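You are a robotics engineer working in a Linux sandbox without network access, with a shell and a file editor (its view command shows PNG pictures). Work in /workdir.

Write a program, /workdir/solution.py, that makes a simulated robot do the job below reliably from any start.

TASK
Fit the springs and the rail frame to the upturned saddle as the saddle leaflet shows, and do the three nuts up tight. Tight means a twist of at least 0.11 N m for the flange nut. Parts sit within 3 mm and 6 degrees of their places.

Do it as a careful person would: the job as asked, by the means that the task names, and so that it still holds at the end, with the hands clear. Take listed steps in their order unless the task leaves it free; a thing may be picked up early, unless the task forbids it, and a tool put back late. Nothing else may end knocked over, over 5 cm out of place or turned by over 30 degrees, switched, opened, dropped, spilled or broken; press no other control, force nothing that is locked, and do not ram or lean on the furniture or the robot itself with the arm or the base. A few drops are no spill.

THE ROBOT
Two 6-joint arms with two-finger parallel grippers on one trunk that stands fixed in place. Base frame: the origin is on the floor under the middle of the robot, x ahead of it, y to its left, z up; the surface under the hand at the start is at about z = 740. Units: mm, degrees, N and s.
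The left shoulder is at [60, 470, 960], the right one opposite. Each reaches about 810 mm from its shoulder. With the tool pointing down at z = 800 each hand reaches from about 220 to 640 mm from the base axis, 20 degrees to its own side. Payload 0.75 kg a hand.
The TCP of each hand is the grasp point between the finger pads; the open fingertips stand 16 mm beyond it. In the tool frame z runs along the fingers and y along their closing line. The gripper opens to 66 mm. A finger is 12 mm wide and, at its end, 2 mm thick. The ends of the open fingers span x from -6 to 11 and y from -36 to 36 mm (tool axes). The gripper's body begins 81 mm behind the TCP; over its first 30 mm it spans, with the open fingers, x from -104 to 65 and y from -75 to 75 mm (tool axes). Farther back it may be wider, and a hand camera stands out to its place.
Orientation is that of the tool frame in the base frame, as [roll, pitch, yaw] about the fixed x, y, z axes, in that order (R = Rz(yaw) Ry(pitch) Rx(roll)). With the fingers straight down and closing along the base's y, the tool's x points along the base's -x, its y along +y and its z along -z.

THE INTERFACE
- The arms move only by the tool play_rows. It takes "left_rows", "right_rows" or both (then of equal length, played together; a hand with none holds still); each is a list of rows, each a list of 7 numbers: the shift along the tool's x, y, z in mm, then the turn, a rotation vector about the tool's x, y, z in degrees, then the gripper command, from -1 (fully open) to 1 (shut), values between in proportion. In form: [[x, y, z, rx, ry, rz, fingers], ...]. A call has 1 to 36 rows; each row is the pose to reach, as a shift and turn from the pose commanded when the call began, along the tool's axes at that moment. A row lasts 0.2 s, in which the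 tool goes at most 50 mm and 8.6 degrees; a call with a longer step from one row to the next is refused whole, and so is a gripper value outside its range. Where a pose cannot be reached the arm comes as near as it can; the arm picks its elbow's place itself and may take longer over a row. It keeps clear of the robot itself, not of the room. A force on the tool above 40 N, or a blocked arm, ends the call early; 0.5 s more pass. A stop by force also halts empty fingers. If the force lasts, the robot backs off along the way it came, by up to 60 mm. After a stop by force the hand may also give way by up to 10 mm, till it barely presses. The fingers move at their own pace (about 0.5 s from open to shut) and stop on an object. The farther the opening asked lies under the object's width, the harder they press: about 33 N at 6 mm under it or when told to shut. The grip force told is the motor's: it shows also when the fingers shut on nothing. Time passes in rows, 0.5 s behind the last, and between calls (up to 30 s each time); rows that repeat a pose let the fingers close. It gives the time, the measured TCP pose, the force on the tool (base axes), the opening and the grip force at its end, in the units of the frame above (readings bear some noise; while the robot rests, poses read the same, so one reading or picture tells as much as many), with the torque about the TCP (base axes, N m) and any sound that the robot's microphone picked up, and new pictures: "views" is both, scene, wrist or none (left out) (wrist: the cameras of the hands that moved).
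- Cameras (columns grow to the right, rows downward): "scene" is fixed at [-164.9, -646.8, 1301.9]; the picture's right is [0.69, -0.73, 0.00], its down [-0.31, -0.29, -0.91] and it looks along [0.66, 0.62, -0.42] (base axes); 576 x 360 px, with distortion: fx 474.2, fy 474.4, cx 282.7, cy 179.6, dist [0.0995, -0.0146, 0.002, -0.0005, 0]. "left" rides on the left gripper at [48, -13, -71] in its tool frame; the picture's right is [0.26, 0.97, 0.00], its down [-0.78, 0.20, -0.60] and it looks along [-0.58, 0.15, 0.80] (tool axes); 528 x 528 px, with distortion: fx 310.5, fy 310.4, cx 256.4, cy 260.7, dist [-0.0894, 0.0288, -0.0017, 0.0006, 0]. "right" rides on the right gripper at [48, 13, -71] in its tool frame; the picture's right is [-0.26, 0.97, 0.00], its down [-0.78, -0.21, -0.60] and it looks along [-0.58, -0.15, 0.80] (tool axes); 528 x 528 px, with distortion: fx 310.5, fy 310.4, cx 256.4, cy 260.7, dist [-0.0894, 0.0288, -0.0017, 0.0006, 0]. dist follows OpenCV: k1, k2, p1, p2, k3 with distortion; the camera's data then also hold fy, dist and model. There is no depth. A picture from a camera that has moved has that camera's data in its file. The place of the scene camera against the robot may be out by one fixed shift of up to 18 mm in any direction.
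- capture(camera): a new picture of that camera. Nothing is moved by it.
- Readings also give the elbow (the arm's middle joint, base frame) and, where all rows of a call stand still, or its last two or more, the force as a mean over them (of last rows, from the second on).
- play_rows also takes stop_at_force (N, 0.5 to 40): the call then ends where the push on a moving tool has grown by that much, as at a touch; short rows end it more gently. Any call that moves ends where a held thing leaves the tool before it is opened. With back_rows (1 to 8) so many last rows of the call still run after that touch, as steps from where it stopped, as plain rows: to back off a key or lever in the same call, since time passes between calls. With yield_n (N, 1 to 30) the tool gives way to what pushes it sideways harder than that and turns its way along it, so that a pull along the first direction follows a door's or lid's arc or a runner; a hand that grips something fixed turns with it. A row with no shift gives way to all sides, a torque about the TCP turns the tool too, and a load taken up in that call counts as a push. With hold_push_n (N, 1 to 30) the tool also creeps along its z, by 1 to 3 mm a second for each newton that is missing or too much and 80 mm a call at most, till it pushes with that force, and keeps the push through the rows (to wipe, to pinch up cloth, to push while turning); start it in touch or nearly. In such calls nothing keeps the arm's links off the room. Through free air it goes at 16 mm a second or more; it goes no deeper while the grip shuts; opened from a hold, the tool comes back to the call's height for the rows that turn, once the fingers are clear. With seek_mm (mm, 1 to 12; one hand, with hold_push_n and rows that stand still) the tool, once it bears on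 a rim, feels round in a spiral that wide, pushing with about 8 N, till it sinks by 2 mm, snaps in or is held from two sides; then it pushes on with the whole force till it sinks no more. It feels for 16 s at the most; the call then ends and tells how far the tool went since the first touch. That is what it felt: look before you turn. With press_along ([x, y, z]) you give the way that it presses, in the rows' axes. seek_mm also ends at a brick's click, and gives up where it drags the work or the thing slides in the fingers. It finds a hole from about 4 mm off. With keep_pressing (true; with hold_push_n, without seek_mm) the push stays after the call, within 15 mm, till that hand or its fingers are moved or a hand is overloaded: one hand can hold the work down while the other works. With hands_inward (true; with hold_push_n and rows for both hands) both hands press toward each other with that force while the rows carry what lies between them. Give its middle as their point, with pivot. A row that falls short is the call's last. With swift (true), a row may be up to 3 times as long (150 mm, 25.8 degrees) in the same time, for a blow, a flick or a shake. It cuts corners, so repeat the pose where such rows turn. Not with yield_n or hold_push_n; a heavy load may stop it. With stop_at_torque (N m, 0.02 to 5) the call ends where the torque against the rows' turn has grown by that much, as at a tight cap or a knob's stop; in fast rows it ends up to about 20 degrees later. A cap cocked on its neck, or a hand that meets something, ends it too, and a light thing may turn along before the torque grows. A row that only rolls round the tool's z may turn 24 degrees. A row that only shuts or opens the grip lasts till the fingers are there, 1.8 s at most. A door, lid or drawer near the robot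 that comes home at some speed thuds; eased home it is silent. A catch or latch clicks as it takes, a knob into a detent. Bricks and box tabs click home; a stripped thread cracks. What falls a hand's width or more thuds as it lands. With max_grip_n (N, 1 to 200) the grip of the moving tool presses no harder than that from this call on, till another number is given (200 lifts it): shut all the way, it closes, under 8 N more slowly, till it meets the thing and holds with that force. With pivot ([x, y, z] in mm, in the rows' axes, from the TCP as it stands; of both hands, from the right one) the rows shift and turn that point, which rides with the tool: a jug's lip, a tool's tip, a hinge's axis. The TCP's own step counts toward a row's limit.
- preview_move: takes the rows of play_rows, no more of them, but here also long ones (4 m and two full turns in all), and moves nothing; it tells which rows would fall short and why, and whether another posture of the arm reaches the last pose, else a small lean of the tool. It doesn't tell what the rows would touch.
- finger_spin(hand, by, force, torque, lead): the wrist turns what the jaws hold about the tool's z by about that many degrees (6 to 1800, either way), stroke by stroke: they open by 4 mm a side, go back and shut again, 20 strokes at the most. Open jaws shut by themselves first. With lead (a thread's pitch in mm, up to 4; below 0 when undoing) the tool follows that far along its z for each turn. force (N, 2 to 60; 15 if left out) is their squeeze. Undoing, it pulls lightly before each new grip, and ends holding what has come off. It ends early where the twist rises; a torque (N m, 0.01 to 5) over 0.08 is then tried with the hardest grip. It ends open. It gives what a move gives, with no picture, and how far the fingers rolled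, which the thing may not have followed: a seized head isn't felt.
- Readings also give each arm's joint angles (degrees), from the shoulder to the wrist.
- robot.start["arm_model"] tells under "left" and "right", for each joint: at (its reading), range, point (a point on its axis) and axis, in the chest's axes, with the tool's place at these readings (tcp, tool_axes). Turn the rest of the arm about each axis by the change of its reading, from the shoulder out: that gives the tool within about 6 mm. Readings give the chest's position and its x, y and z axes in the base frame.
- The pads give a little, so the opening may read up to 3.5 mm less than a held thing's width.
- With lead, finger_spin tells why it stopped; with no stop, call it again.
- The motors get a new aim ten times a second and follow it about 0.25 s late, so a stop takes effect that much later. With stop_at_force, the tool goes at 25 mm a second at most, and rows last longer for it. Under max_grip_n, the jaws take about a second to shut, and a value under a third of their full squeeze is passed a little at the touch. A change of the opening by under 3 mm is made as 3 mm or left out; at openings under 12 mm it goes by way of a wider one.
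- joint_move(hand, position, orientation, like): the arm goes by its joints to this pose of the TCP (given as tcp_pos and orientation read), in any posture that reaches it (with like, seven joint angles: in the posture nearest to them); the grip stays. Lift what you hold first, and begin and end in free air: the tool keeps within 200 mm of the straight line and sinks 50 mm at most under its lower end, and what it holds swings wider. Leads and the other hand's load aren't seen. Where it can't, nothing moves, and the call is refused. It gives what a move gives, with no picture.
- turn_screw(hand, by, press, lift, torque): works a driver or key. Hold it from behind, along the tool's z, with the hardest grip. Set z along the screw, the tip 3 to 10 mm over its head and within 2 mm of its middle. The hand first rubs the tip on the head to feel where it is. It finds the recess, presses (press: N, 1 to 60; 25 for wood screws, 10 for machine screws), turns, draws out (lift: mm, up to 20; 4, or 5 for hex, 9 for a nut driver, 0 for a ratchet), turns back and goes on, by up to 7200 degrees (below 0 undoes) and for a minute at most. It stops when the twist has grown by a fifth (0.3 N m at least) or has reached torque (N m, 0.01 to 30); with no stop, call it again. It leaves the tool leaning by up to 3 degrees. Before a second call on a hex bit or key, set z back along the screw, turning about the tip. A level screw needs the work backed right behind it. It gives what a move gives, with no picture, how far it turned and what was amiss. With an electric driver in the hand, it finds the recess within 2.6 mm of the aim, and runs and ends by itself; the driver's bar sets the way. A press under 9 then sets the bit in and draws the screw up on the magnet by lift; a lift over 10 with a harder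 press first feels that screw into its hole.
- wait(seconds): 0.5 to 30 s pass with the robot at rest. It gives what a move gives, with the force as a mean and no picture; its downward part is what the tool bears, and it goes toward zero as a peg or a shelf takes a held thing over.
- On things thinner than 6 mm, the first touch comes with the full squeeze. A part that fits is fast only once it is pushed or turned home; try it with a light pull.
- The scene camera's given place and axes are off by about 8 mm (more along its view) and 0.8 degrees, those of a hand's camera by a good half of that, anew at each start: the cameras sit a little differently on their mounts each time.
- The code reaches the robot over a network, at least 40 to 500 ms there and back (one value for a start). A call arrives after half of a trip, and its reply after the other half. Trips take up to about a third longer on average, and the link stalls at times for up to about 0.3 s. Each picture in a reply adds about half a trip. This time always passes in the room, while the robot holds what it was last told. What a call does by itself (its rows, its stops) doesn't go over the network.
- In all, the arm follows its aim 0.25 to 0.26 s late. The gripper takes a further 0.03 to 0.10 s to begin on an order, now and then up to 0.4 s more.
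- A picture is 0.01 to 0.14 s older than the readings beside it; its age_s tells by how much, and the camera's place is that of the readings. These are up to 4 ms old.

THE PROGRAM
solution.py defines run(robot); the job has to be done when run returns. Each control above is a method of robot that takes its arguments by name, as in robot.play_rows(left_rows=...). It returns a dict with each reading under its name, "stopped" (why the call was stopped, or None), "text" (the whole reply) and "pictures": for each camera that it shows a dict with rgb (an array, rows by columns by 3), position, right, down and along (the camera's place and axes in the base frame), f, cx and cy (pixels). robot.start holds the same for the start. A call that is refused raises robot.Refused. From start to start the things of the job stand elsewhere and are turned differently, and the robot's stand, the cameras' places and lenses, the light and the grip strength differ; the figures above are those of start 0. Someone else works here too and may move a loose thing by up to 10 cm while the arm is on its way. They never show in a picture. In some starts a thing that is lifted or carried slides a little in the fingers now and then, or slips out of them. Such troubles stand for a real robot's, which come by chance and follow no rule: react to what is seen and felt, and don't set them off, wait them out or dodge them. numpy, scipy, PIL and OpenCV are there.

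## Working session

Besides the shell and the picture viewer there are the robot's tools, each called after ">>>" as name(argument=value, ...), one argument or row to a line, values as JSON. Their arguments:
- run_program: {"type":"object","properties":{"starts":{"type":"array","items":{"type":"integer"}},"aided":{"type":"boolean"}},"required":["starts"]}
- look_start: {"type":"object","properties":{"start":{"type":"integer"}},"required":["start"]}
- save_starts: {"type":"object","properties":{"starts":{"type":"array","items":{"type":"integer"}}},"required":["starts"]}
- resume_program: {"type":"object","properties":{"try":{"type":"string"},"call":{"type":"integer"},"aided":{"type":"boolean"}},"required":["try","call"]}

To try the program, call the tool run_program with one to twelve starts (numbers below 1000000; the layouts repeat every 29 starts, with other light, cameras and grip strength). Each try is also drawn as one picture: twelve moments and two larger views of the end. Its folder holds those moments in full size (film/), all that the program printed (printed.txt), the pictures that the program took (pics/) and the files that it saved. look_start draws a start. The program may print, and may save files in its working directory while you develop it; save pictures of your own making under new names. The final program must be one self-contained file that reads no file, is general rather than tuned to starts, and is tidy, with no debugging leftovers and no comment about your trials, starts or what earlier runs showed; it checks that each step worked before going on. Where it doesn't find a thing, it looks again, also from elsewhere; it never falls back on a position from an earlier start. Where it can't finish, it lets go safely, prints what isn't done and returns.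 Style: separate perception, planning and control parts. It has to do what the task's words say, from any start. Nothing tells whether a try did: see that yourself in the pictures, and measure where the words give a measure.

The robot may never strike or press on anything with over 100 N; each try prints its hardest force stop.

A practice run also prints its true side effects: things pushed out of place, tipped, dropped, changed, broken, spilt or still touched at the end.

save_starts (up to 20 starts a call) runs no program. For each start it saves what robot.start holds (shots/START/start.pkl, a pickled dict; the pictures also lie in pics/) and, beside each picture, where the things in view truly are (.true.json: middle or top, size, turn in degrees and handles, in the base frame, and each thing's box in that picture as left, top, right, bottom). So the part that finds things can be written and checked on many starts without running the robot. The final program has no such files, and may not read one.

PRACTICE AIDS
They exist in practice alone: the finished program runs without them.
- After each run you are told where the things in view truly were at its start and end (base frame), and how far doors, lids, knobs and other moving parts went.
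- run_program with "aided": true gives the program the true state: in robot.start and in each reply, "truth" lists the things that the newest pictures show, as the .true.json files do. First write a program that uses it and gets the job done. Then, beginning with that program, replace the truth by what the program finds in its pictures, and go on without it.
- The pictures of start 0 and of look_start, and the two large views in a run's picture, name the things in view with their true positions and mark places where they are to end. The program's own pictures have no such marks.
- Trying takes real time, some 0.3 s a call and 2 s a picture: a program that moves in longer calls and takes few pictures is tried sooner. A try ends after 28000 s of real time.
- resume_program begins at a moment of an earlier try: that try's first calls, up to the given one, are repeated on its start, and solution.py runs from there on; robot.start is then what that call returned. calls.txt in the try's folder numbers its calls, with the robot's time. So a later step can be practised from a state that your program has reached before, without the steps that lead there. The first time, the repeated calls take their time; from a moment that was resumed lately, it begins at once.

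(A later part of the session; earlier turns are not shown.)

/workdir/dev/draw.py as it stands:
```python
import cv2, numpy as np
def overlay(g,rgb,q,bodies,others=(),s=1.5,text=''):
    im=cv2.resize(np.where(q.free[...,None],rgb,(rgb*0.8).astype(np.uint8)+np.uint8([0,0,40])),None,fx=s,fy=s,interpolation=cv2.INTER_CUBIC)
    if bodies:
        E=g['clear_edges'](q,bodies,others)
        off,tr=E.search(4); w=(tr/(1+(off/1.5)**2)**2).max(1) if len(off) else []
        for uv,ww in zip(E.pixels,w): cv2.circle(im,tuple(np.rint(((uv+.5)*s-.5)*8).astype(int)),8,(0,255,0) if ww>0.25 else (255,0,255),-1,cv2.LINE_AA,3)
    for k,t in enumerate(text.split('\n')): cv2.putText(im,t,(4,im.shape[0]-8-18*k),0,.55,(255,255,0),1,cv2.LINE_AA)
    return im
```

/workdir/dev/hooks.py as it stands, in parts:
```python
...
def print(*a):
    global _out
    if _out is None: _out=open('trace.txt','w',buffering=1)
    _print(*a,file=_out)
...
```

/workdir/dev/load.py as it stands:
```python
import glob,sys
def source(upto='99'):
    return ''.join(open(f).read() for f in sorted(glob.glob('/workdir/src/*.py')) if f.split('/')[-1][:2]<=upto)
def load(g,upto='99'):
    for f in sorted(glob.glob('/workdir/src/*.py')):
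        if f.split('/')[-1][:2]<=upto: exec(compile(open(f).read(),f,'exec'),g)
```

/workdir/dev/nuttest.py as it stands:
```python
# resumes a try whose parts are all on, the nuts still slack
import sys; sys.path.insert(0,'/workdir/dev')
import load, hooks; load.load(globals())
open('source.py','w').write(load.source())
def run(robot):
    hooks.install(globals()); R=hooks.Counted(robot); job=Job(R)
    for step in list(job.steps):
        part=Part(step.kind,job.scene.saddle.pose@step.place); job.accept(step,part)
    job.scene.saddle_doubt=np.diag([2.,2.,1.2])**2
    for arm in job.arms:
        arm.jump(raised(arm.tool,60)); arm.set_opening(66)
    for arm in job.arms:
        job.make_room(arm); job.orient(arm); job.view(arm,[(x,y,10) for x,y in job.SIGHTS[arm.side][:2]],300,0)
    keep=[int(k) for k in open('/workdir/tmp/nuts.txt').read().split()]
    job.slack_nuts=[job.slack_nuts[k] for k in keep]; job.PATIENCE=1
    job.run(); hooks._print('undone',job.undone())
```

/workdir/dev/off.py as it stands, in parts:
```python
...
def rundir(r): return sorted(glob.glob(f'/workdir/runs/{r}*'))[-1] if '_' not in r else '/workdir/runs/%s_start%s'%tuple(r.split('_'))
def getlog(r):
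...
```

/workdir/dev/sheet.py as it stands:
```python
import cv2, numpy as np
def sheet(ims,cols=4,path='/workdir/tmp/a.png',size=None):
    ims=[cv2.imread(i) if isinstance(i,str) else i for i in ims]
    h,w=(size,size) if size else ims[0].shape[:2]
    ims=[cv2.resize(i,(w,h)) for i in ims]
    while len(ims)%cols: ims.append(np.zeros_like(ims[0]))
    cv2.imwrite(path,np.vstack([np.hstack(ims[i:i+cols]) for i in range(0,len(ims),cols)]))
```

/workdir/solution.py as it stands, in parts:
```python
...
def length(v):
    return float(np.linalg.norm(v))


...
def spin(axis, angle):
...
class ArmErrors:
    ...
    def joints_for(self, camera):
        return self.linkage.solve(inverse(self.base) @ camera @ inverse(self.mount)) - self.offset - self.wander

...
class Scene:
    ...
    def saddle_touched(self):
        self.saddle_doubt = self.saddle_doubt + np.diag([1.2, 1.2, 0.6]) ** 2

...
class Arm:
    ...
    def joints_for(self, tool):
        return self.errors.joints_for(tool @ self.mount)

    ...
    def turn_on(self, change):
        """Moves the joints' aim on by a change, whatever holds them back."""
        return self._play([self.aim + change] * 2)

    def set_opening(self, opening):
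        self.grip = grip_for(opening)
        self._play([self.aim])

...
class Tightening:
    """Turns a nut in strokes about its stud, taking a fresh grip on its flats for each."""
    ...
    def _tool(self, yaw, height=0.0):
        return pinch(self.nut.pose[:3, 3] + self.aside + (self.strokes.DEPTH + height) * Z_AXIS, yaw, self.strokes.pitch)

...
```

```bash
cd /workdir; awk '/^STROKES/{n++} n==1' runs/033_start221/trace.txt | cut -c1-200 | head -120
```

```text
STROKES right pitch 0 172..-68 cost 2.4 nut [60.0 76.0 104.9]
  r c211 t658 rt1163 tip [34.1 78.2 135.5] err [0.1 -0.7 1.7 0.1 -0.1 -0.2] q [46 -27 27 -1 89 -116] F [3 2 1] tw 0.02 op 25.1
  r c212 t661 rt1166 tip [33.5 78.5 118.4] err [-0.7 -0.7 -1.5 -0.2 0.1 -0.0] q [46 -27 30 -2 87 -116] F [3 2 -0] tw -0.00 op 25.1
  see#212 right share 0.56 n 558 d [-0.1 -0.4 -0.4 0.1 0.2 0.2] |u| 1.6 sd [0.26 0.23 0.20] saddle [-0.9 -0.7 0.0]
    fit(_approach) #212 share 0.68 n 69 d [0.2 -0.1 0.3 -0.1 -0.1 2.9] at [34.2 79.2 105.2] tilt [-0.1 0.1]
  r c213 t663 rt1168 tip [34.9 79.4 108.8] err [0.7 0.1 -0.1 0.1 -0.1 0.0] q [46 -26 31 -2 85 -119] F [3 4 -0] tw -0.05 op 25.1
  r c214 t668 rt1199 tip [33.5 80.3 108.4] err [-0.7 0.9 -0.1 0.1 -0.0 0.2] q [46 -26 31 -2 85 115] F [-5 -4 0] tw 0.04 op 13.3
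  STROKE whole True yaw -68 height 8.10 aside [0.1 -0.1]
  r c215 t674 rt1208 tip [33.2 79.3 107.2] err [-0.9 -0.0 -1.0 -0.0 0.1 -0.0] q [46 -26 32 -2 85 -124] F [-4 -4 -2] tw -0.04 op 27.3
  see#215 right share 0.52 n 572 d [-0.3 0.1 -0.8 0.0 0.1 0.0] |u| 0.7 sd [0.31 0.27 0.18] saddle [-1.0 -0.5 0.2]
    fit(_swing_back) #215 share 0.67 n 67 d [0.2 -0.1 0.2 -0.1 -0.1 0.4] at [33.9 79.6 104.3] tilt [-0.1 0.1]
  r c216 t680 rt1243 tip [33.1 78.3 107.6] err [-0.9 -1.1 -0.2 -0.3 0.2 0.1] q [46 -26 30 -2 85 115] F [-10 -11 0] tw 0.03 op 13.3
  STROKE whole True yaw -68 height 7.28 aside [0.1 -0.1]
  r c217 t685 rt1253 tip [32.7 80.5 107.8] err [-1.2 0.9 0.4 -0.0 0.1 0.1] q [46 -26 31 -2 85 -124] F [-8 -8 -2] tw 0.00 op 27.3
  see#217 right share 0.54 n 573 d [-0.4 0.1 -0.5 -0.0 0.1 0.0] |u| 0.5 sd [0.30 0.29 0.18] saddle [-1.4 -0.7 0.1]
    fit(_swing_back) #217 share 0.69 n 67 d [0.2 -0.0 0.2 -0.1 -0.1 -0.0] at [33.7 79.3 103.5] tilt [-0.1 0.1]
  r c218 t691 rt1300 tip [34.4 79.1 107.0] err [0.4 -0.2 0.1 0.0 -0.1 0.2] q [46 -26 31 -2 85 115] F [0 0 -0] tw -0.01 op 13.3
  STROKE whole True yaw -68 height 6.45 aside [0.1 -0.0]
  r c219 t696 rt1311 tip [32.2 79.4 105.0] err [-1.4 0.1 -1.5 -0.2 0.4 -0.0] q [46 -26 31 -1 85 -124] F [-2 -3 -2] tw -0.03 op 27.3
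  see#219 right share 0.52 n 570 d [-0.2 -0.1 -0.3 0.0 0.1 -0.1] |u| 1.0 sd [0.28 0.28 0.17] saddle [-0.6 -0.3 0.4]
    fit(_swing_back) #219 share 0.69 n 67 d [0.4 -0.0 0.4 -0.1 -0.1 0.6] at [34.3 80.0 102.8] tilt [-0.1 0.1]
  r c220 t699 rt1313 tip [34.8 80.6 106.6] err [0.6 0.6 0.2 0.0 -0.2 0.2] q [46 -26 31 -2 85 -124] F [11 11 2] tw 0.03 op 27.3
  r c221 t704 rt1348 tip [33.9 81.3 106.3] err [-0.4 1.2 0.5 0.2 -0.3 0.4] q [46 -26 31 -2 85 115] F [0 1 1] tw 0.08 op 13.3
  STROKE whole True yaw -68 height 5.62 aside [0.2 -0.0]
  r c222 t709 rt1357 tip [34.4 79.9 105.3] err [0.1 -0.2 -0.4 0.0 -0.2 0.1] q [46 -26 31 -2 84 -124] F [-4 -4 -3] tw 0.02 op 27.3
  see#222 right share 0.52 n 575 d [-0.2 0.3 -0.4 0.1 0.1 -0.0] |u| 0.9 sd [0.25 0.26 0.18] saddle [0.1 -0.2 0.7]
    fit(_swing_back) #222 share 0.69 n 67 d [0.2 -0.1 0.4 -0.1 -0.1 0.2] at [34.4 80.4 101.9] tilt [-0.1 0.1]
  r c223 t714 rt1396 tip [34.0 80.5 105.2] err [-0.5 0.3 0.1 -0.1 -0.0 0.1] q [46 -26 30 -2 85 115] F [-9 -10 -0] tw -0.00 op 13.3
  STROKE whole True yaw -68 height 4.78 aside [0.1 -0.1]
  r c224 t720 rt1408 tip [34.2 80.4 105.0] err [-0.2 0.1 0.1 0.1 -0.1 -0.1] q [46 -26 31 -2 84 -124] F [11 11 1] tw -0.01 op 27.3
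  see#224 right share 0.53 n 570 d [-0.2 0.1 -0.5 -0.0 0.1 0.0] |u| 0.3 sd [0.26 0.27 0.18] saddle [0.1 -0.3 0.7]
    fit(_swing_back) #224 share 0.69 n 67 d [0.2 -0.1 0.4 -0.1 -0.1 0.6] at [34.4 80.4 101.1] tilt [-0.1 0.1]
  r c225 t726 rt1443 tip [34.4 80.4 104.0] err [-0.1 0.0 -0.3 -0.1 0.0 0.4] q [46 -26 30 -2 85 115] F [-1 -1 -0] tw 0.05 op 13.3
  STROKE whole True yaw -68 height 3.95 aside [0.1 -0.1]
  r c226 t731 rt1453 tip [34.6 80.5 104.0] err [0.2 0.1 0.0 -0.1 -0.0 0.1] q [46 -26 31 -2 85 -124] F [-5 -5 -2] tw -0.07 op 27.3
  see#226 right share 0.49 n 584 d [-0.1 0.0 -0.2 0.1 0.1 -0.0] |u| 0.6 sd [0.22 0.24 0.18] saddle [0.4 -0.2 0.7]
    fit(_swing_back) #226 share 0.67 n 67 d [0.3 -0.0 0.3 -0.1 -0.1 0.7] at [34.6 80.5 100.2] tilt [-0.1 0.1]
  r c227 t736 rt1489 tip [34.4 80.7 103.5] err [-0.2 0.2 0.3 0.1 0.1 0.5] q [46 -25 30 -2 85 115] F [-1 1 0] tw 0.03 op 13.3
  STROKE whole True yaw -68 height 3.12 aside [0.2 -0.0]
  r c228 t742 rt1500 tip [34.0 80.5 102.4] err [-0.6 -0.1 -0.8 0.1 -0.1 0.2] q [46 -26 32 -2 84 -124] F [8 8 -0] tw -0.04 op 27.3
  see#228 right share 0.48 n 576 d [-0.1 0.1 -0.4 0.0 0.1 0.0] |u| 0.5 sd [0.26 0.27 0.17] saddle [0.3 -0.4 0.8]
    fit(_swing_back) #228 share 0.66 n 67 d [0.2 -0.1 0.4 -0.1 -0.1 0.5] at [34.4 80.4 99.4] tilt [-0.1 0.1]
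  r c229 t748 rt1539 tip [34.4 80.0 101.8] err [-0.1 -0.4 -0.8 0.0 0.1 0.1] q [46 -26 31 -2 84 115] F [-6 -8 -0] tw 0.02 op 13.3
  STROKE whole True yaw -68 height 2.28 aside [0.1 -0.1]
  r c230 t753 rt1551 tip [33.9 80.4 101.5] err [-0.5 -0.0 -0.8 -0.0 0.1 -0.0] q [46 -26 31 -2 84 -124] F [1 2 -1] tw 0.00 op 27.3
  see#230 right share 0.48 n 572 d [0.0 -0.0 -0.1 0.1 0.1 -0.0] |u| 0.5 sd [0.24 0.26 0.17] saddle [0.3 -0.1 0.7]
    fit(_swing_back) #230 share 0.58 n 67 d [-0.8 0.2 -0.3 -0.1 0.1 0.3] at [33.6 80.8 98.0] tilt [0.1 0.1]
  r c231 t762 rt1608 tip [34.6 80.5 101.4] err [0.7 -0.3 -0.5 -0.1 0.0 0.0] q [46 -23 26 -2 86 -4] F [1 2 1] tw 0.00 op 13.3
  STROKE whole True yaw 52 height 1.45 aside [-0.5 0.1]
  r c232 t766 rt1616 tip [32.8 80.3 101.4] err [-1.1 -0.4 -0.4 -0.1 0.1 -0.2] q [46 -26 32 -2 84 -124] F [3 3 -0] tw 0.03 op 27.3
  see#232 right share 0.47 n 567 d [-0.0 0.1 -0.5 0.1 0.1 -0.1] |u| 0.7 sd [0.28 0.28 0.18] saddle [-0.0 -0.2 0.6]
    fit(_swing_back) #232 share 0.57 n 67 d [-0.6 0.2 -0.4 -0.1 0.1 0.2] at [33.6 80.6 97.5] tilt [0.1 0.1]
  r c233 t776 rt1674 tip [35.3 80.7 100.7] err [1.4 0.2 -0.9 -0.0 -0.2 0.7] q [46 -23 27 -2 86 -5] F [17 18 3] tw 0.08 op 13.0
  STROKE whole True yaw 52 height 1.03 aside [-0.3 0.1]
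  r c234 t780 rt1681 tip [33.7 80.8 101.8] err [-0.2 0.3 0.3 0.1 -0.1 -0.1] q [46 -26 32 -2 84 -125] F [-0 -1 -2] tw -0.01 op 27.0
  see#234 right share 0.49 n 578 d [-0.3 0.2 -0.5 0.0 0.1 0.0] |u| 0.6 sd [0.27 0.27 0.18] saddle [-0.0 -0.8 0.5]
    fit(_swing_back) #234 share 0.62 n 67 d [0.2 -0.1 0.2 -0.0 -0.1 0.4] at [34.5 79.7 97.6] tilt [-0.1 0.0]
   c235 TEXT {'swift': True, 'stop_at_torque': 0.13} stopped in row 6 (right hand): the torque grew by the amount asked; the commanded pose is now the measured one |  []
  r c235 t784 rt1696 tip [33.9 80.4 101.6] err [-7.5 -0.6 0.4 -0.1 0.0 96.4] q [46 -26 31 -2 84 -101] F [-2 -4 -1] tw -0.10 op 13.3 STOPPED
  STROKE whole False yaw 149 height 0.62 aside [0.1 -0.1]
  set_opening 27.0 c236 t785 rt1701 -> 27.3 gf 0.0
  r c237 t788 rt1702 tip [32.9 81.1 119.4] err [-0.5 0.2 -4.1 -0.3 0.3 0.6] q [47 -25 27 -2 88 -102] F [12 13 1] tw 0.01 op 27.3
  jump r c238 t789 rt1703 tip [33.0 81.3 119.2] err [0.1 0.2 -0.2 0.1 -0.1 -0.0]
  r c239 t791 rt1704 tip [33.3 80.0 123.0] err [-1.1 0.3 -2.4 -0.1 -0.1 0.2] q [47 -26 28 -2 88 -101] F [-2 -2 -3] tw 0.02 op 27.3
  r c240 t793 rt1707 tip [33.4 79.3 112.6] err [-1.0 -0.4 0.2 -0.1 0.1 0.0] q [46 -26 30 -2 86 -101] F [-4 -5 -2] tw 0.05 op 27.3
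  see#240 right share 0.56 n 517 d [0.5 0.0 0.4 0.1 -0.1 -0.1] |u| 1.5 sd [0.25 0.23 0.19] saddle [0.0 0.5 -0.0]
    fit(_approach) #240 share 0.67 n 70 d [0.3 -0.1 0.5 -0.2 -0.1 1.2] at [35.3 80.4 97.8] tilt [-0.1 0.2]
  r c241 t796 rt1710 tip [34.7 80.1 101.6] err [-0.4 -0.3 0.3 -0.2 0.1 0.1] q [46 -25 30 -2 85 -102] F [-9 -8 -3] tw 0.00 op 27.3
  TIGHTEN
  set_opening 0 c242 t797 rt1714 -> 13.3 gf 27.6
  turn_on c243 t798 rt1721 tw 0.14 op 13.3 yaw 147.7 F [-12 -14 1]
  turn_on c244 t800 rt1730 tw 0.16 op 13.3 yaw 144.5 F [-9 -9 0]
  turn_on c245 t801 rt1739 tw 0.12 op 13.3 yaw 141.7 F [-12 -14 0]
  turn_on c246 t802 rt1747 tw 0.17 op 13.3 yaw 138.7 F [-10 -11 0]
  turn_on c247 t804 rt1756 tw 0.16 op 13.3 yaw 135.8 F [-14 -15 -0]
  turn_on c248 t805 rt1764 tw 0.15 op 13.3 yaw 132.7 F [-13 -15 -0]
  turn_on c249 t806 rt1773 tw 0.17 op 13.3 yaw 129.8 F [-6 -7 -0]
  turn_on c250 t808 rt1781 tw 0.16 op 13.3 yaw 126.7 F [-13 -15 -0]
  turn_on c251 t809 rt1789 tw 0.16 op 13.3 yaw 123.5 F [-10 -10 0]
  turn_on c252 t810 rt1796 tw 0.16 op 13.3 yaw 120.8 F [-16 -17 0]
  turn_on c253 t812 rt1804 tw 0.17 op 13.3 yaw 117.7 F [0 0 0]
  turn_on c254 t813 rt1812 tw 0.13 op 13.3 yaw 114.8 F [-15 -16 -1]
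  turn_on c255 t815 rt1820 tw 0.18 op 13.3 yaw 111.7 F [10 11 3]
  turn_on c256 t816 rt1827 tw 0.21 op 13.3 yaw 108.9 F [-3 -3 -2]
  turn_on c257 t817 rt1835 tw 0.20 op 13.3 yaw 105.8 F [-15 -16 0]
  turn_on c258 t819 rt1843 tw 0.22 op 13.3 yaw 102.8 F [9 10 3]
  turn_on c259 t820 rt1850 tw 0.19 op 13.3 yaw 100.0 F [-14 -15 -0]
  turn_on c260 t821 rt1859 tw 0.19 op 13.3 yaw 97.2 F [9 9 3]
  turn_on c261 t823 rt1866 tw 0.21 op 13.3 yaw 94.0 F [-14 -15 0]
  set_opening 27.0 c262 t824 rt1872 -> 27.3 gf 0.0
  r c263 t826 rt1873 tip [35.6 80.5 127.8] err [0.4 0.2 2.2 0.1 -0.1 0.1] q [46 -24 22 -2 91 -45] F [-10 -10 -3] tw -0.02 op 27.3
  r c264 t830 rt1877 tip [34.9 80.1 124.8] err [-0.2 -0.4 -0.3 0.0 0.2 0.0] q [46 -26 27 -2 89 -105] F [-1 -1 -2] tw 0.00 op 27.3
  r c265 t833 rt1880 tip [36.1 80.5 112.2] err [0.9 0.1 0.1 0.1 -0.1 0.0] q [46 -25 28 -2 86 -105] F [5 5 -1] tw -0.00 op 27.3
  see#265 right share 0.55 n 513 d [0.2 0.2 0.3 0.1 0.0 -0.1] |u| 0.8 sd [0.25 0.24 0.20] saddle [-0.2 0.3 -0.2]
    fit(_approach) #265 share 0.68 n 70 d [0.3 -0.2 0.4 -0.2 -0.1 4.9] at [35.4 79.9 97.6] tilt [-0.1 0.2]
  r c266 t836 rt1882 tip [34.8 79.2 100.6] err [-0.4 -0.8 -0.5 -0.1 0.2 -0.2] q [46 -25 31 -2 84 -110] F [-4 -5 -2] tw -0.01 op 27.3
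  TIGHT False
   c267 TEXT {'swift': True, 'stop_at_torque': 0.13} stopped in row 4 (right hand): the torque grew by the amount asked; the commanded pose is now the measured one |  []
  r c267 t838 rt1890 tip [35.1 79.2 100.8] err [-7.9 -1.1 0.1 -0.2 0.2 111.1] q [46 -25 31 -2 84 -101] F [12 14 6] tw -0.07 op 13.3 STOPPED
  STROKE whole False yaw 148 height 0.34 aside [0.2 -0.1]
  set_opening 27.0 c268 t839 rt1895 -> 27.3 gf 0.1
  r c269 t841 rt1897 tip [34.5 80.1 117.9] err [0.1 0.1 -4.5 -0.2 0.2 0.3] q [46 -25 27 -2 88 -102] F [13 14 1] tw -0.02 op 27.3
  jump r c270 t842 rt1898 tip [34.5 80.1 117.9] err [-0.0 -0.0 -0.0 0.1 -0.1 -0.0]
  r c271 t845 rt1900 tip [34.4 79.3 121.6] err [-0.8 -0.6 -3.5 -0.3 0.1 0.2] q [46 -26 27 -2 88 -101] F [14 16 0] tw 0.01 op 27.3
  r c272 t847 rt1902 tip [34.8 80.5 114.0] err [-0.5 0.5 1.9 0.1 -0.1 -0.1] q [46 -26 29 -2 86 -101] F [4 5 0] tw 0.00 op 27.3
  see#272 right share 0.57 n 517 d [0.3 0.1 0.1 0.1 0.0 -0.0] |u| 0.6 sd [0.24 0.22 0.20] saddle [-0.4 0.2 -0.4]
    fit(_approach) #272 share 0.63 n 71 d [0.2 -0.1 0.4 -0.2 -0.1 3.5] at [35.4 79.6 97.5] tilt [-0.1 0.2]
  r c273 t850 rt1905 tip [35.1 79.6 103.6] err [-0.1 -0.0 2.5 -0.1 0.0 0.0] q [46 -25 30 -2 85 -104] F [-9 -9 -3] tw -0.03 op 27.3
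  r c274 t851 rt1906 tip [35.0 79.4 101.3] err [-0.2 -0.2 0.2 -0.1 0.0 0.0] q [46 -25 31 -2 84 -104] F [-7 -7 -4] tw -0.02 op 27.3
  TIGHTEN
  set_opening 0 c275 t853 rt1910 -> 13.3 gf 26.5
  turn_on c276 t854 rt1917 tw 0.09 op 13.3 yaw 149.5 F [11 13 4]
  turn_on c277 t855 rt1925 tw 0.23 op 13.3 yaw 147.1 F [-11 -12 -0]
  turn_on c278 t857 rt1931 tw 0.24 op 13.3 yaw 144.3 F [-13 -15 0]
  turn_on c279 t858 rt1940 tw 0.22 op 13.3 yaw 141.2 F [-13 -13 -0]
  turn_on c280 t859 rt1947 tw 0.23 op 13.3 yaw 138.4 F [10 10 2]
  turn_on c281 t861 rt1954 tw 0.25 op 13.3 yaw 135.6 F [-14 -14 0]
  turn_on c282 t862 rt1962 tw 0.26 op 13.3 yaw 132.4 F [-4 -3 0]
  TIGHT True
  set_opening 27.0 c283 t863 rt1968 -> 27.3 gf 0.0
```

```bash
cd /workdir; sed -n 1,203p src/80_arm.py
```

```text
# ======================================================================================
# Control: one arm
# ======================================================================================


class Setback(Exception):
    """A step did not go as planned."""


def grip_for(opening):
    return float(np.clip(1 - 2 * opening / FULL_OPENING, -1, 1))


class Lag:
    """How far each joint stays behind its aim: by its sag, and by its friction while it moves."""

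    SPREAD, SCATTER, MOST = 0.15, 0.2, 0.6

    def __init__(self):
        self.bias, self.doubt = np.zeros(6), np.full(6, self.SPREAD ** 2)
        self.borne, self.astray = np.zeros(6), False

    def sag(self, joints):
        upper, hand = np.cos(np.radians([joints[1], joints[1] + joints[2] + joints[4]]))
        return self.bias - self.borne + (0, -0.4 - 1.1 * upper, -0.37, 0, -0.33 * hand, 0)

    @staticmethod
    def friction(joints):
        return np.array([0.1, 0.4 + 0.5 * np.cos(np.radians(joints[1])), 0.33, 0.09, 0.17, 0.07])

    def moved(self, change):
        """What was learnt holds near one posture only."""
        kept = np.exp(-length(change[:5]) / 80)
        self.bias, self.doubt = kept * self.bias, kept ** 2 * self.doubt + (1 - kept ** 2) * self.SPREAD ** 2

    def learn(self, aim, joints, heading):
        surprise, friction = aim - joints - self.sag(joints), self.friction(joints)
        surprise -= np.where(heading != 0, heading * friction, np.clip(surprise, -friction - 0.2, friction + 0.2))
        gain = self.doubt / (self.doubt + self.SCATTER ** 2)
        self.bias = np.clip(self.bias + gain * np.clip(surprise, -0.8, 0.8), -self.MOST, self.MOST)
        self.doubt = np.where(heading != 0, 1 - gain, 1) * self.doubt + 0.05 ** 2

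    def taken_over(self, joints):
        """After a stop the robot takes the measured pose for its aim, and bears the sag by itself."""
        self.borne, self.astray = self.borne + self.sag(joints), True


class Arm:
    """Moves an arm to true poses on the board, in spite of its friction and its false readings."""

    def __init__(self, robot, side, scene):
        self.robot, self.side, self.scene = robot, side, scene
        self.linkage, self.hand = Linkage(robot.start, side), HANDS[side]
        self.mount, self.finger_views, self.wood = MOUNTS[side], [], 0.4
        self.errors, self.oriented = ArmErrors(self.linkage, self.mount, np.eye(4)), False
        self.joints = self.linkage.solve(read_pose(robot.start, side))
        self.lag, self.grip, self.held, self.hold = Lag(), -1.0, None, None
        self.aim = self.joints + self.lag.sag(self.joints)
        self._read(robot.start)

    # ---- poses

    @property
    def tool(self):
        return self.tool_for(self.joints)

    @property
    def tip(self):
        return carry(self.tool, FINGERTIP)

    @property
    def shoulder(self):
        return carry(self.errors.base, self.linkage.shoulder)

    @property
    def twist(self):
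        """The torque against a clockwise turn of the hand, in N m."""
        return -float(np.dot(self.reply[self.side + "_torque"], self.linkage.tool(self.joints)[:3, 2]))

    def tool_for(self, joints):
        return self.errors.camera(joints) @ inverse(self.mount)

    def joints_for(self, tool):
        return self.errors.joints_for(tool @ self.mount)

    # ---- calls

    def _call(self, control, **arguments):
        try:
            self._read(getattr(self.robot, control)(**arguments))
        except self.robot.Refused as refusal:
            raise Setback(f"the {self.side} arm refused a move: {refusal}") from None

    def _read(self, reply):
        joints = self.linkage.solve(read_pose(reply, self.side))
        self.errors.moved(joints - self.joints)
        self.reply, self.joints = reply, joints
        self.opening = float(reply[self.side + "_opening"])

    def _play(self, aims, **options):
        """Sends joint aims as rows. Tells whether all were played."""
        origin = inverse(self.linkage.tool(self.aim))
        steps = [origin @ self.linkage.tool(aim) for aim in aims]
        rows = [[*map(float, step[:3, 3]), *map(float, rotvec_of(step)), self.grip] for step in steps]
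        self._call("play_rows", **{self.side + "_rows": rows}, **options)
        whole = not self.reply["stopped"] and "out of reach" not in self.reply["text"]
        self.aim = np.array(aims[-1])
        if not whole:
            self.aim = self.joints.copy()
            self.lag.taken_over(self.joints)
        return whole

    def jump(self, tool):
        """Goes by the joints through free air; after that the motors' aim is known exactly."""
        joints = self.joints_for(tool)
        aim = joints + Lag().sag(joints)
        target = self.linkage.tool(aim)
        angles = Rotation.from_matrix(target[:3, :3]).as_euler("xyz", degrees=True)
        self._call("joint_move", hand=self.side, position=target[:3, 3].tolist(), orientation=angles.tolist(),
                   like=[float(angle) for angle in self.reply[self.side + "_joint angles"]])
        self.lag, self.aim = Lag(), aim

    def follow(self, path, step=30.0, swing_step=6.2, opening=None, look=False, learn=True, **options):
        """Follows joint angles, leading each joint by its friction, and then lets the friction go slack.

        The fingers go to `opening` first. Tells whether the arm got to the end.
        """
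        rows = paced(self.linkage, path, step, swing_step)
        self.lag.moved(rows[-1] - self.joints)
        heading, mark, aims = np.zeros(6), self.joints, []
        if opening is not None:
            self.grip, aims = grip_for(opening), [self.aim]
        for joints in rows:
            moving = np.abs(joints - mark) > 0.04
            heading, mark = np.where(moving, np.sign(joints - mark), heading), np.where(moving, joints, mark)
            aims.append(joints + self.lag.sag(joints) + heading * self.lag.friction(joints))
        arrival = aims[-1]
        aims += [arrival, arrival, rows[-1] + self.lag.sag(rows[-1])]
        pieces = np.array_split(aims, 1 + (len(aims) - 1) // 36)
        for piece in pieces:
            views = {"views": "wrist"} if look and piece is pieces[-1] else {}
            if not self._play(piece, **views, **options):
                return False
        if learn:
            self.lag.learn(arrival, self.joints, heading)
        return True

    def _proceed(self, path, options):
        if not self.follow(path, **options):
            raise Setback(f"the {self.side} arm was stopped on its way ({self.reply['stopped'] or 'out of reach'})")
        return self.see() if options.get("look") else None

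    def go(self, tool, **options):
        """Goes along a straight line."""
        path = straight_path(self, self.tool, tool)
        if np.abs(path[-1] - path[0]).max() > 100:
            raise Setback(f"the {self.side} arm would have to swing round close to the work")
        return self._proceed(path, options)

    def travel(self, tool, margin=20.0, **options):
        """Goes to a pose over whatever is in the way."""
        return self._proceed(way_over(self, tool, self.scene.obstacles(), margin), options)

    def rise(self, height, look=False):
        """Goes up into free air, and there regains a known aim if that was lost."""
        astray = self.lag.astray
        picture = self.go(within_reach(self, raised(self.tool, height)), step=12, learn=False, look=look and not astray)
        if astray:
            self.jump(self.tool)
        return self.look() if look and astray else picture

    def _joint_slopes(self, point):
        """For each joint, how far a point of the hand shifts per degree, and the joint's axis."""
        _, points, axes = self.linkage.chain(self.joints + self.errors.offset)
        points, axes = carry(self.errors.base, points), axes @ self.errors.base[:3, :3].T
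        return np.radians(np.cross(axes, point - points)), axes

    def _move_joints(self, change, **options):
        return self._proceed([self.joints, self.joints + change], {"look": True, "learn": False, **options})

    def nudge(self, point, shift, twist=0.0):
        """Shifts a point of the hand a little sideways by the wrist alone, whose friction is least."""
        shifts, axes = self._joint_slopes(point)
        change = np.linalg.lstsq(np.c_[shifts[3:, :2], axes[3:, 2]].T, np.r_[shift[:2], twist], rcond=None)[0]
        return self._move_joints(np.r_[0, 0, 0, np.clip(change, -3, 3)])

    def dip_way(self, point):
        """Where a point of the hand goes for each mm of a dip."""
        shift = self._joint_slopes(point)[0][1]
        return shift / -shift[2]

    def dip(self, point, depth):
        """Lowers a point of the hand by the shoulder alone, so that it keeps to one arc however the joint sticks."""
        return self._move_joints(np.eye(6)[1] * depth / -self._joint_slopes(point)[0][1, 2], step=3)

    def turn_on(self, change):
        """Moves the joints' aim on by a change, whatever holds them back."""
        return self._play([self.aim + change] * 2)

    def set_opening(self, opening):
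        self.grip = grip_for(opening)
        self._play([self.aim])
```

```bash
cd /workdir; cat dev/hooks.py | head -120; cat tmp/nuts.txt; grep -n "def tighten" -A25 src/9*.py | head -60; sed -n 195,212p runs/035_start260/calls.txt | cut -c1-160
```

```text
# dev-only logging
import pickle, os, time, sys, cv2, numpy as np
np.set_printoptions(precision=2,suppress=True,linewidth=220)
T0=time.time(); _out=None; _log=None; CALLS=[0]; LAST={}
_print=print
def print(*a):
    global _out
    if _out is None: _out=open('trace.txt','w',buffering=1)
    _print(*a,file=_out)
def log(**e):
    global _log
    if _log is None: _log=open('log.pkl','wb')
    pickle.dump(dict(e,call=CALLS[0]),_log); _log.flush()
def f(v,n=1): return '['+' '.join(f'{x:.{n}f}' for x in np.ravel(v))+']'
def _names(g):
    N={id(v):k for k,v in g.items() if isinstance(v,type) or type(v).__name__ in ('Kind','Hand')}
    for k,v in g.items():
        if type(v).__name__=='Kind': N[id(v.solids)]='solids:'+k
    for k,v in g['HANDS'].items(): N[id(v)]='hand:'+k
    return N
def checkpoint(g,robot,job):
    N=_names(g); N[id(robot)]='robot'
    class P(pickle.Pickler):
        def persistent_id(s,o):
            if type(o).__name__ in ('Picture','Handling') or (isinstance(o,dict) and 'pictures' in o): return 'none'
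            return N.get(id(o)) if not (isinstance(o,type) and o.__module__ in ('builtins','numpy')) else None
    P(open(f'ck_{CALLS[0]}.pkl','wb')).dump(job)
def restore(g,robot,path):
    class U(pickle.Unpickler):
        def persistent_load(s,k): return robot if k=='robot' else None if k=='none' else g[k[7:]].solids if k.startswith('solids:') else g['HANDS'][k[5:]] if k.startswith('hand:') else g[k]
    return U(open(path,'rb')).load()
class Counted:
    def __init__(s,r): s.r=r; s.start=r.start; s.Refused=r.Refused
    def __getattr__(s,k):
        fn=getattr(s.r,k)
        def call(**a):
            CALLS[0]+=1; r=fn(**a); LAST['t']=r.get('time',0)
            if r.get('truth'): LAST['truth']=r['truth']
            head=r['text'].split('time:')[0].strip().replace('\n',' ')
            extra=[l for l in r['text'].split('\n') if 'sound' in l.lower() or 'heard' in l.lower()]
            if r['stopped'] or extra or 'hold_push_n' in a or 'reach' in head: print(f'   c{CALLS[0]} TEXT',{k:v for k,v in a.items() if 'rows' not in k},r['stopped'],'|',head[:400],extra)
            log(kind='call',control=k,args=a,reply={k:v for k,v in r.items() if k!='pictures'})
            return r
        return call
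def wrap(cls,name,before=None,after=None):
    fn=getattr(cls,name)
    def w(s,*a,**k):
        if before: before(s,*a,**k)
        r=fn(s,*a,**k)
        if after: after(s,r,*a,**k)
        return r
    setattr(cls,name,w)
def install(g):
    Arm,Job,H,T=g['Arm'],g['Job'],g['Handling'],g['Tightening']; st={}; tb,inv=g['twist_between'],g['inverse']
    def head(): return f"c{CALLS[0]} t{LAST.get('t',0):.0f} rt{time.time()-T0:.0f}"
    def followed(s,ok,path,**o):
        r=s.reply; k=s.side; e=tb(s.tool_for(path[-1]),s.tool)
        print(f"  {k[0]} {head()} tip {f(s.tip)} err {f(e)} q {f(s.joints,0)} F {f(r[k+'_force'],0)} tw {s.twist:.2f} op {s.opening}"+('' if ok else ' STOPPED'))
    wrap(Arm,'follow',after=followed)
    wrap(Arm,'turn_on',after=lambda s,r,c: print(f"  turn_on {head()} tw {s.twist:.2f} op {s.opening} yaw {g['bearing'](-s.tool[:3,0]):.1f} F {f(s.reply[s.side+'_force'],0)}"))
    wrap(Arm,'set_opening',after=lambda s,r,o: print(f"  set_opening {o} {head()} -> {s.opening} gf {s.reply[s.side+'_grasp_force']}"))
    wrap(Arm,'jump',after=lambda s,r,o: print(f"  jump {s.side[0]} {head()} tip {f(s.tip)} err {f(tb(o,s.tool))}"))
    wrap(g['Scene'],'locate_camera',after=lambda s,r,*a,**k: st.update(fit=r))
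    def seen(s,q):
        ft=st['fit']; q.n=CALLS[0]; d=tb(ft.starts[0]@inv(s.mount),ft.pose@inv(s.mount))
        print(f"  see#{q.n} {s.side} share {ft.share:.2f} n {ft.count} d {f(d)} |u| {np.linalg.norm(ft.steps):.1f} sd {f(np.sqrt(np.diag(ft.covariance))[:3],2)} saddle {f(tb(g['SADDLE_ON_BOARD'],s.scene.saddle.pose)[[0,1,5]])}")
        log(kind='see',side=s.side,pose=q.pose,start=ft.starts[0],spread=ft.spread,share=ft.share,mount=s.mount,opening=s.opening,joints=s.joints,wood=q.wood,
            hold=s.hold,held=s.held.kind.name if s.held else None,saddle=s.scene.saddle.pose,parts=[(p.kind.name,p.pose,p in s.scene.fitted) for p in s.scene.loose+s.scene.fitted])
    wrap(Arm,'see',after=seen)
    fb=g['fit_body']
    def fit_body(body,pictures,others,spread):
        ft=fb(body,pictures,others,spread); chain=[sys._getframe(k).f_code.co_name for k in (1,2,3,4)]
        if 'discover' not in chain and '_make_out' not in chain+[sys._getframe(5).f_code.co_name]:
            name=[v.name for k,v in g.items() if type(v).__name__=='Kind' and v.solids is body.solids]
            print(f"    fit({chain[1]}) #{getattr(pictures[0],'n','?')} share {ft.share:.2f} n {ft.count} d {f(tb(body.pose,ft.pose))} at {f(ft.pose[:3,3])} tilt {f(ft.pose[:2,2]*57.3)}")
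            log(kind='fit',n=getattr(pictures[0],'n',None),pose=ft.pose,start=body.pose,name=name,share=ft.share,by=chain[1])
        return ft
    g['fit_body']=fit_body
    wrap(g['Scene'],'find_on_saddle',after=lambda s,r,p,q: print('  ON SADDLE',p.kind.name,None if r is None else f(tb(p.pose,r))))
    def sighted(s,r,kind,pictures,seen,wanted,fallen):
        print('  SIGHTED',kind.name,'near' if fallen else 'far',wanted,' '.join(f"{p.kind.name[0]}{f(p.middle,0)}t{g['angle_between'](p.pose[:3,2],g['Z_AXIS']):.0f}:{sh:.2f}" for p,sh in r[:wanted+3]))
    wrap(g['Scene'],'_sight_parts',after=sighted)
    def found(s,r,parts,wanted):
        for p in parts:
            if p in s.loose: print('  FOUND',p.kind.name,f(p.pose[:3,3]),f(g['rotvec_of'](p.pose),0))
    wrap(g['Scene'],'_add_loose',after=found)
    def step(name):
        def before(s,*a):
            print(f'STEP {name}',s.steps[0].name if s.steps else len(s.slack_nuts),head()); checkpoint(g,s.arms[0].robot,s)
        return before
    wrap(Job,'fit_next',before=step('fit')); wrap(Job,'tighten_next',before=step('tighten'))
    for n in ('survey','inspect','recover','stand_clear'): wrap(Job,n,before=lambda s,*a,n=n: print('JOB',n,head()))
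    def planned(s,r,m):
        w=m.source.arms.index(m.arm); A,B=m.source.where@m.grip,m.goal@m.grip; ab=g['angle_between']; Z=g['Z_AXIS']
        print(f"PLAN {s.kind.name} {m.arm.side} cost {m.source.taking[w,m.family]:.1f}+{m.target.leaving[w,m.family]:.1f} pitch {ab(A[:3,2],-Z):.0f}->{ab(B[:3,2],-Z):.0f} yaw {g['bearing'](-A[:3,0]):.0f}->{g['bearing'](-B[:3,0]):.0f} from {f(m.source.where[:3,3])} to {f(m.goal[:3,3])}")
    wrap(H,'__init__',after=planned)
    def held(s,r,*a):
        if s.place is not None: print(f"    IN HAND {r} hold {f(tb(inv(s.move.grip),s.arm.hold))} miss {f(tb(s.arm.tool@s.arm.hold,s._goal(0)))}")
        else: print(f"    IN HAND hold {f(tb(inv(s.move.grip),s.arm.hold))}")
    wrap(H,'_find_in_hand',after=held)
    for n in ("_align","_thread","_dip","_lower","_let_go","tip_out"): wrap(H,n,before=lambda s,*a,n=n: print(" ",n,[round(float(x),1) for x in a[:2]]))
    wrap(T,'__init__',after=lambda s,r,k,n: print(f'STROKES {k.arm.side} pitch {k.pitch} {k.first:.0f}..{k.last:.0f} cost {k.cost:.1f} nut {f(n.place[:3,3])}'))
    wrap(T,'_stroke',after=lambda s,r,*a: print(f'  STROKE whole {r} yaw {s.yaw:.0f} height {s._height:.2f} aside {f(s.aside[:2])}'))
    wrap(T,'_tighten',before=lambda s: print('  TIGHTEN'),after=lambda s,r: print('  TIGHT',r))
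    def say(*a): print('SAY',head(),*a); _print(f'c{CALLS[0]}',*a)
    g['print']=say
def main(g,robot):
    install(g); R=Counted(robot)
    try:
        if robot.start.get('time',0)>0:
            path=open('/workdir/tmp/resume.txt').read().strip(); CALLS[0]=int(path.split('ck_')[1].split('.')[0])
            job=restore(g,R,path)
            for A in job.arms: A.reply=robot.start; A.finger_views=[None]*6
            if os.path.exists('/workdir/tmp/resume.py'): exec(open('/workdir/tmp/resume.py').read(),g,dict(job=job))
            job.run(); _print('undone',job.undone())
        else: g['run_job'](R)
    finally: _print('real time %.0f'%(time.time()-T0))
0
199:    def tighten_next(self, effort):
200-        step, nut = self.slack_nuts[0]
201-        for arm in self.arms:
202-            if not arm.oriented:
203-                self.make_room(arm)
204-                self.orient(arm)
205-        if effort and self.inspect(nut) is None:
206-            self.scene.fitted.remove(nut)
207-            self.trouble = on_floor(nut.middle)
208-            self.steps.append(self.slack_nuts.pop(0)[0])
209-            raise Setback(f"the {step.name} is not there any more")
210-        strokes = Strokes(self.scene, self.arms, nut)
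211-        if np.isinf(strokes.cost):
212-            raise Setback(f"the {step.name} cannot be reached")
213-        self.make_room(strokes.arm)
214-        tightening = Tightening(strokes, nut)
215-        tightening.run()
216-        self.slack_nuts.pop(0)
217-        print(f"The {step.name} is tight: the twist reads {tightening.twist:.2f} N m.")
218-
219-    # ---- keeping out of the way
220-
221-    def park(self, arm):
222-        home = tool_at(np.array([300.0, 380.0 if arm.side == "left" else -380.0, 990.0]), 0)
223-        if length((arm.linkage.tool(arm.joints) - home)[:3, 3]) < 60:
224-            return
195 513.3 s play_rows
196 515.5 s play_rows
197 519.0 s play_rows
198 520.8 s play_rows
199 522.4 s play_rows
200 525.1 s play_rows
201 526.6 s play_rows
202 527.6 s play_rows
203 529.8 s play_rows
204 532.9 s play_rows
205 534.9 s play_rows
206 537.0 s play_rows
207 540.4 s play_rows
208 543.2 s play_rows
209 546.8 s play_rows
210 549.6 s play_rows
211 553.2 s play_rows
212 556.0 s play_rows
```

```bash
cd /workdir; python3 - <<'EOF'
s=open('dev/nuttest.py').read()
patch='''
_fast=Tightening._stroke
def _stepped(self,end,swing_step):
    if swing_step!=7.0: return _fast(self,end,swing_step)
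    arm=self.arm; arm.set_opening(0); self.scene.saddle_touched(); tw=[]; op=[]
    while self.yaw-3>=end-0.1:
        arm.turn_on(arm.joints_for(self._tool(self.yaw-3))-arm.joints_for(self._tool(self.yaw))); self.yaw-=3
        tw.append(arm.twist); op.append(arm.opening)
        if arm.opening-min(op)>0.45: return False
    return True
Tightening._stroke=_stepped; Tightening.TIGHT=0.45
'''
s=s.replace("def run(robot):",patch+"def run(robot):")
open('dev/curvetest.py','w').write(s)
EOF
echo "0 1" > tmp/nuts.txt; cp dev/curvetest.py solution.py
```

```text
(no output)
```

>>> resume_program(
  try="035_start260",
  call=203,
  aided=true,
)

```text
start 260: the program ran to its end; ended at 1222 s after 442 calls; force stops 0; side effects: none; picture: runs/039_start260/film.png
truly, at the start (base frame, mm): spring cup middle [385.0, 100.0, 761.0], turned -90.0 degrees; spring cup middle [385.0, 240.0, 757.0], turned -90.0 degrees; large coil spring middle [307.0, 289.0, 774.0], turned 74.0 degrees; spring cup middle [460.0, 100.0, 761.0], turned -90.0 degrees; spring cup middle [460.0, 240.0, 757.0], turned -90.0 degrees; large coil spring middle [601.0, 124.0, 779.0], turned 167.0 degrees; small nose spring middle [332.0, 188.0, 769.0], turned -75.0 degrees; rail frame middle [411.0, -353.0, 764.0], turned -176.0 degrees; cross brace middle [550.0, 195.0, 760.0], turned -90.0 degrees; flange nut middle [555.0, -267.0, 762.0], turned -90.0 degrees; flange nut middle [555.0, -329.0, 762.0], turned -90.0 degrees; flange nut middle [555.0, -391.0, 762.0], turned -90.0 degrees; saddle top middle [455.0, -85.0, 805.0], turned -90.0 degrees; saddle board middle [480.0, -90.0, 764.0], turned -90.0 degrees
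truly, at the end (base frame, mm): spring cup middle [516.0, -11.0, 776.0], turned -121.0 degrees; spring cup middle [396.0, -8.0, 833.0], turned -165.0 degrees; large coil spring middle [396.0, -8.0, 805.0], turned -31.0 degrees; spring cup middle [396.0, -8.0, 776.0], turned -75.0 degrees; spring cup middle [516.0, -11.0, 833.0], turned -158.0 degrees; large coil spring middle [515.0, -10.0, 805.0], turned 136.0 degrees; small nose spring middle [453.0, -179.0, 792.0], turned -66.0 degrees; rail frame middle [454.0, -95.0, 837.0], turned -91.0 degrees; cross brace middle [456.0, -9.0, 844.0], turned -1.0 degrees; flange nut middle [396.0, -8.0, 859.0], turned -59.0 degrees; flange nut middle [516.0, -11.0, 851.0], turned -124.0 degrees; flange nut middle [453.0, -180.0, 829.0], turned -75.0 degrees; saddle board middle [480.0, -90.0, 764.0], turned -90.0 degrees; saddle top middle [455.0, -85.0, 805.0], turned -91.0 degrees
c440 Setback: a flange nut does not come tight.
undone ['the flange nut on the far stud is not tight', 'the flange nut on the near stud is not tight']
```

```bash
cd /workdir; head -3 solution.py; cat > dev/curve2.py <<'EOF'
from off import *
import re
r=sys.argv[1]; d=rundir(r); tr=open(d+'/trace.txt').read()
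seq={-1:{},0:{},1:{}}; sad=None; rep={}
for e in getlog(r):
    if e['kind']!='call': continue
    rep[e['call']]=e['reply']
    T=e['reply'].get('truth') or []
    for t in T:
        if t['name']=='saddle top': sad=t
    for t in T:
        if sad and t['name']=='flange nut':
            c=spin(2,-(sad['yaw']+90))@(np.array(t['centre'])-np.array(sad['centre']))
            s=int(np.sign(round(c[0]/60)))
            if length(c[:2]-((60*s,76) if s else (0,-94.5)))<4: seq[s][e['call']]=(t['yaw']-sad['yaw'],c[2])
for b in tr.split('STROKES')[1:]:
    head=b.split('\n')[0]; x=float(head.split('[')[1].split()[0]); s=int(np.sign(round(x/60)))
    ks=sorted(seq[s]); un=dict(zip(ks,-np.degrees(np.unwrap(np.radians([seq[s][k][0] for k in ks])))))
    print('==',head)
    for seg in b.split('set_opening 0')[1:]:
        pts=[(int(c),float(t),float(o),float(y)) for c,t,o,y in re.findall(r'turn_on c(\d+).*? tw (-?[0-9.]+) op (\S+) yaw (\S+)',seg)]
        pts=[p for p in pts if p[0] in un]
        if not pts: continue
        tw=[p[1] for p in pts]
        print(f"c{pts[0][0]} nut {un[pts[0][0]]:.0f}..{un[pts[-1][0]]:.0f} z {seq[s][pts[-1][0]][1]:.0f} hand {pts[0][3]:.0f}..{pts[-1][3]:.0f} mean {np.mean(tw):.3f} |",' '.join(f"{int(round(t*100))}"+('*' if o>13.5 else '') for c,t,o,y in pts))
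EOF
cd dev; python3 curve2.py 039_260
```

```text
# resumes a try whose parts are all on, the nuts still slack
import sys; sys.path.insert(0,'/workdir/dev')
import load, hooks; load.load(globals())
==  right pitch 30 75..15 cost 8.3 nut [60.0 76.0 104.9]
c88 nut 1818..1874 z 48 hand 72..15 mean -0.034 | 0 0 -2 -2 -3 -5 -6 5 -2 -4 -7 -7 -3 -5 -6 -6 -4 -4 -3 -3
c110 nut 1878..1934 z 47 hand 72..15 mean -0.037 | 2 -6 -1 -6 -7 -2 -2 0 -4 -6 -5 -4 -4 -7 -4 -2 -5 -2 -5 -3
c132 nut 1938..1995 z 47 hand 72..15 mean -0.034 | 0 -3 -1 -1 -2 -3 -2 -6 -5 -1 -6 -1 -4 -1 -4 -6 -5 -7 -3 -6
c154 nut 1998..2053 z 47 hand 72..15 mean 0.001 | -1 -2 -2 -2 -4 -1 3 -7 -2 0 3 5 -3 1 2 5 0 2 4 1
c176 nut 2055..2111 z 47 hand 72..16 mean 0.036 | 1 1 1 3 3 0 3 -3 4 4 10 9 2 2 5 6 2 6 5 7
c198 nut 2113..2163 z 47 hand 73..16 mean 0.118 | 4 12 5 11 7 8 9 12 14 12 16 11 12 17 15 17 15* 13* 11* 14*
c224 nut 2165..2171 z 46 hand 80..62 mean 0.147 | 19* 20* 15* 16* 18* 6* 9*
c237 nut 2171..2172 z 46 hand 64..55 mean 0.100 | 9* 10* 11* 10*
c254 nut 2173..2173 z 47 hand 61..17 mean 0.005 | 12* 9* 14* 9* 1* 3* -3* -3* -2* -3* -2* 7* -11* -13* -10
c271 nut 2173..2176 z 46 hand 75..64 mean 0.182 | 7 17 19* 25* 23*
c283 nut 2177..2178 z 46 hand 65..53 mean 0.114 | 14* 9* 15* 12* 7*
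c294 nut 2178..2179 z 46 hand 54..17 mean 0.011 | 12* 17* 9* 7* 1* 3* 1* -3* 1* -6* -3* -9* -16*
c310 nut 2177..2182 z 46 hand 74..58 mean 0.104 | 0 1 10 16 18* 18* 10*
c323 nut 2182..2183 z 46 hand 56..50 mean 0.110 | 12* 12* 9*
c332 nut 2183..2182 z 46 hand 48..16 mean -0.004 | 9* 5* 6* 8* 2* 4* 1* 1* -8* -15* -17*
c345 nut 2181..2186 z 46 hand 74..54 mean 0.088 | -7* -4 5 9 19 20* 14* 14*
c359 nut 2186..2187 z 46 hand 54..44 mean 0.138 | 14* 17* 12* 12*
c371 nut 2187..2188 z 46 hand 44..16 mean 0.039 | 6* 8* 9* 8* 7* -2* -8* 5 7 -1
c388 nut 2188..2188 z 46 hand 50..38 mean 0.094 | 11* 8* 11* 9* 8*
c405 nut 2188..2188 z 46 hand 32..16 mean 0.008 | 6* 3* 2* -1* 2* -7*
c415 nut 2188..2192 z 46 hand 74..48 mean 0.067 | -9* -4* -6* -12* 6 12 20 24* 18* 18*
c431 nut 2192..2193 z 47 hand 48..38 mean 0.130 | 17* 13* 12* 10*
```

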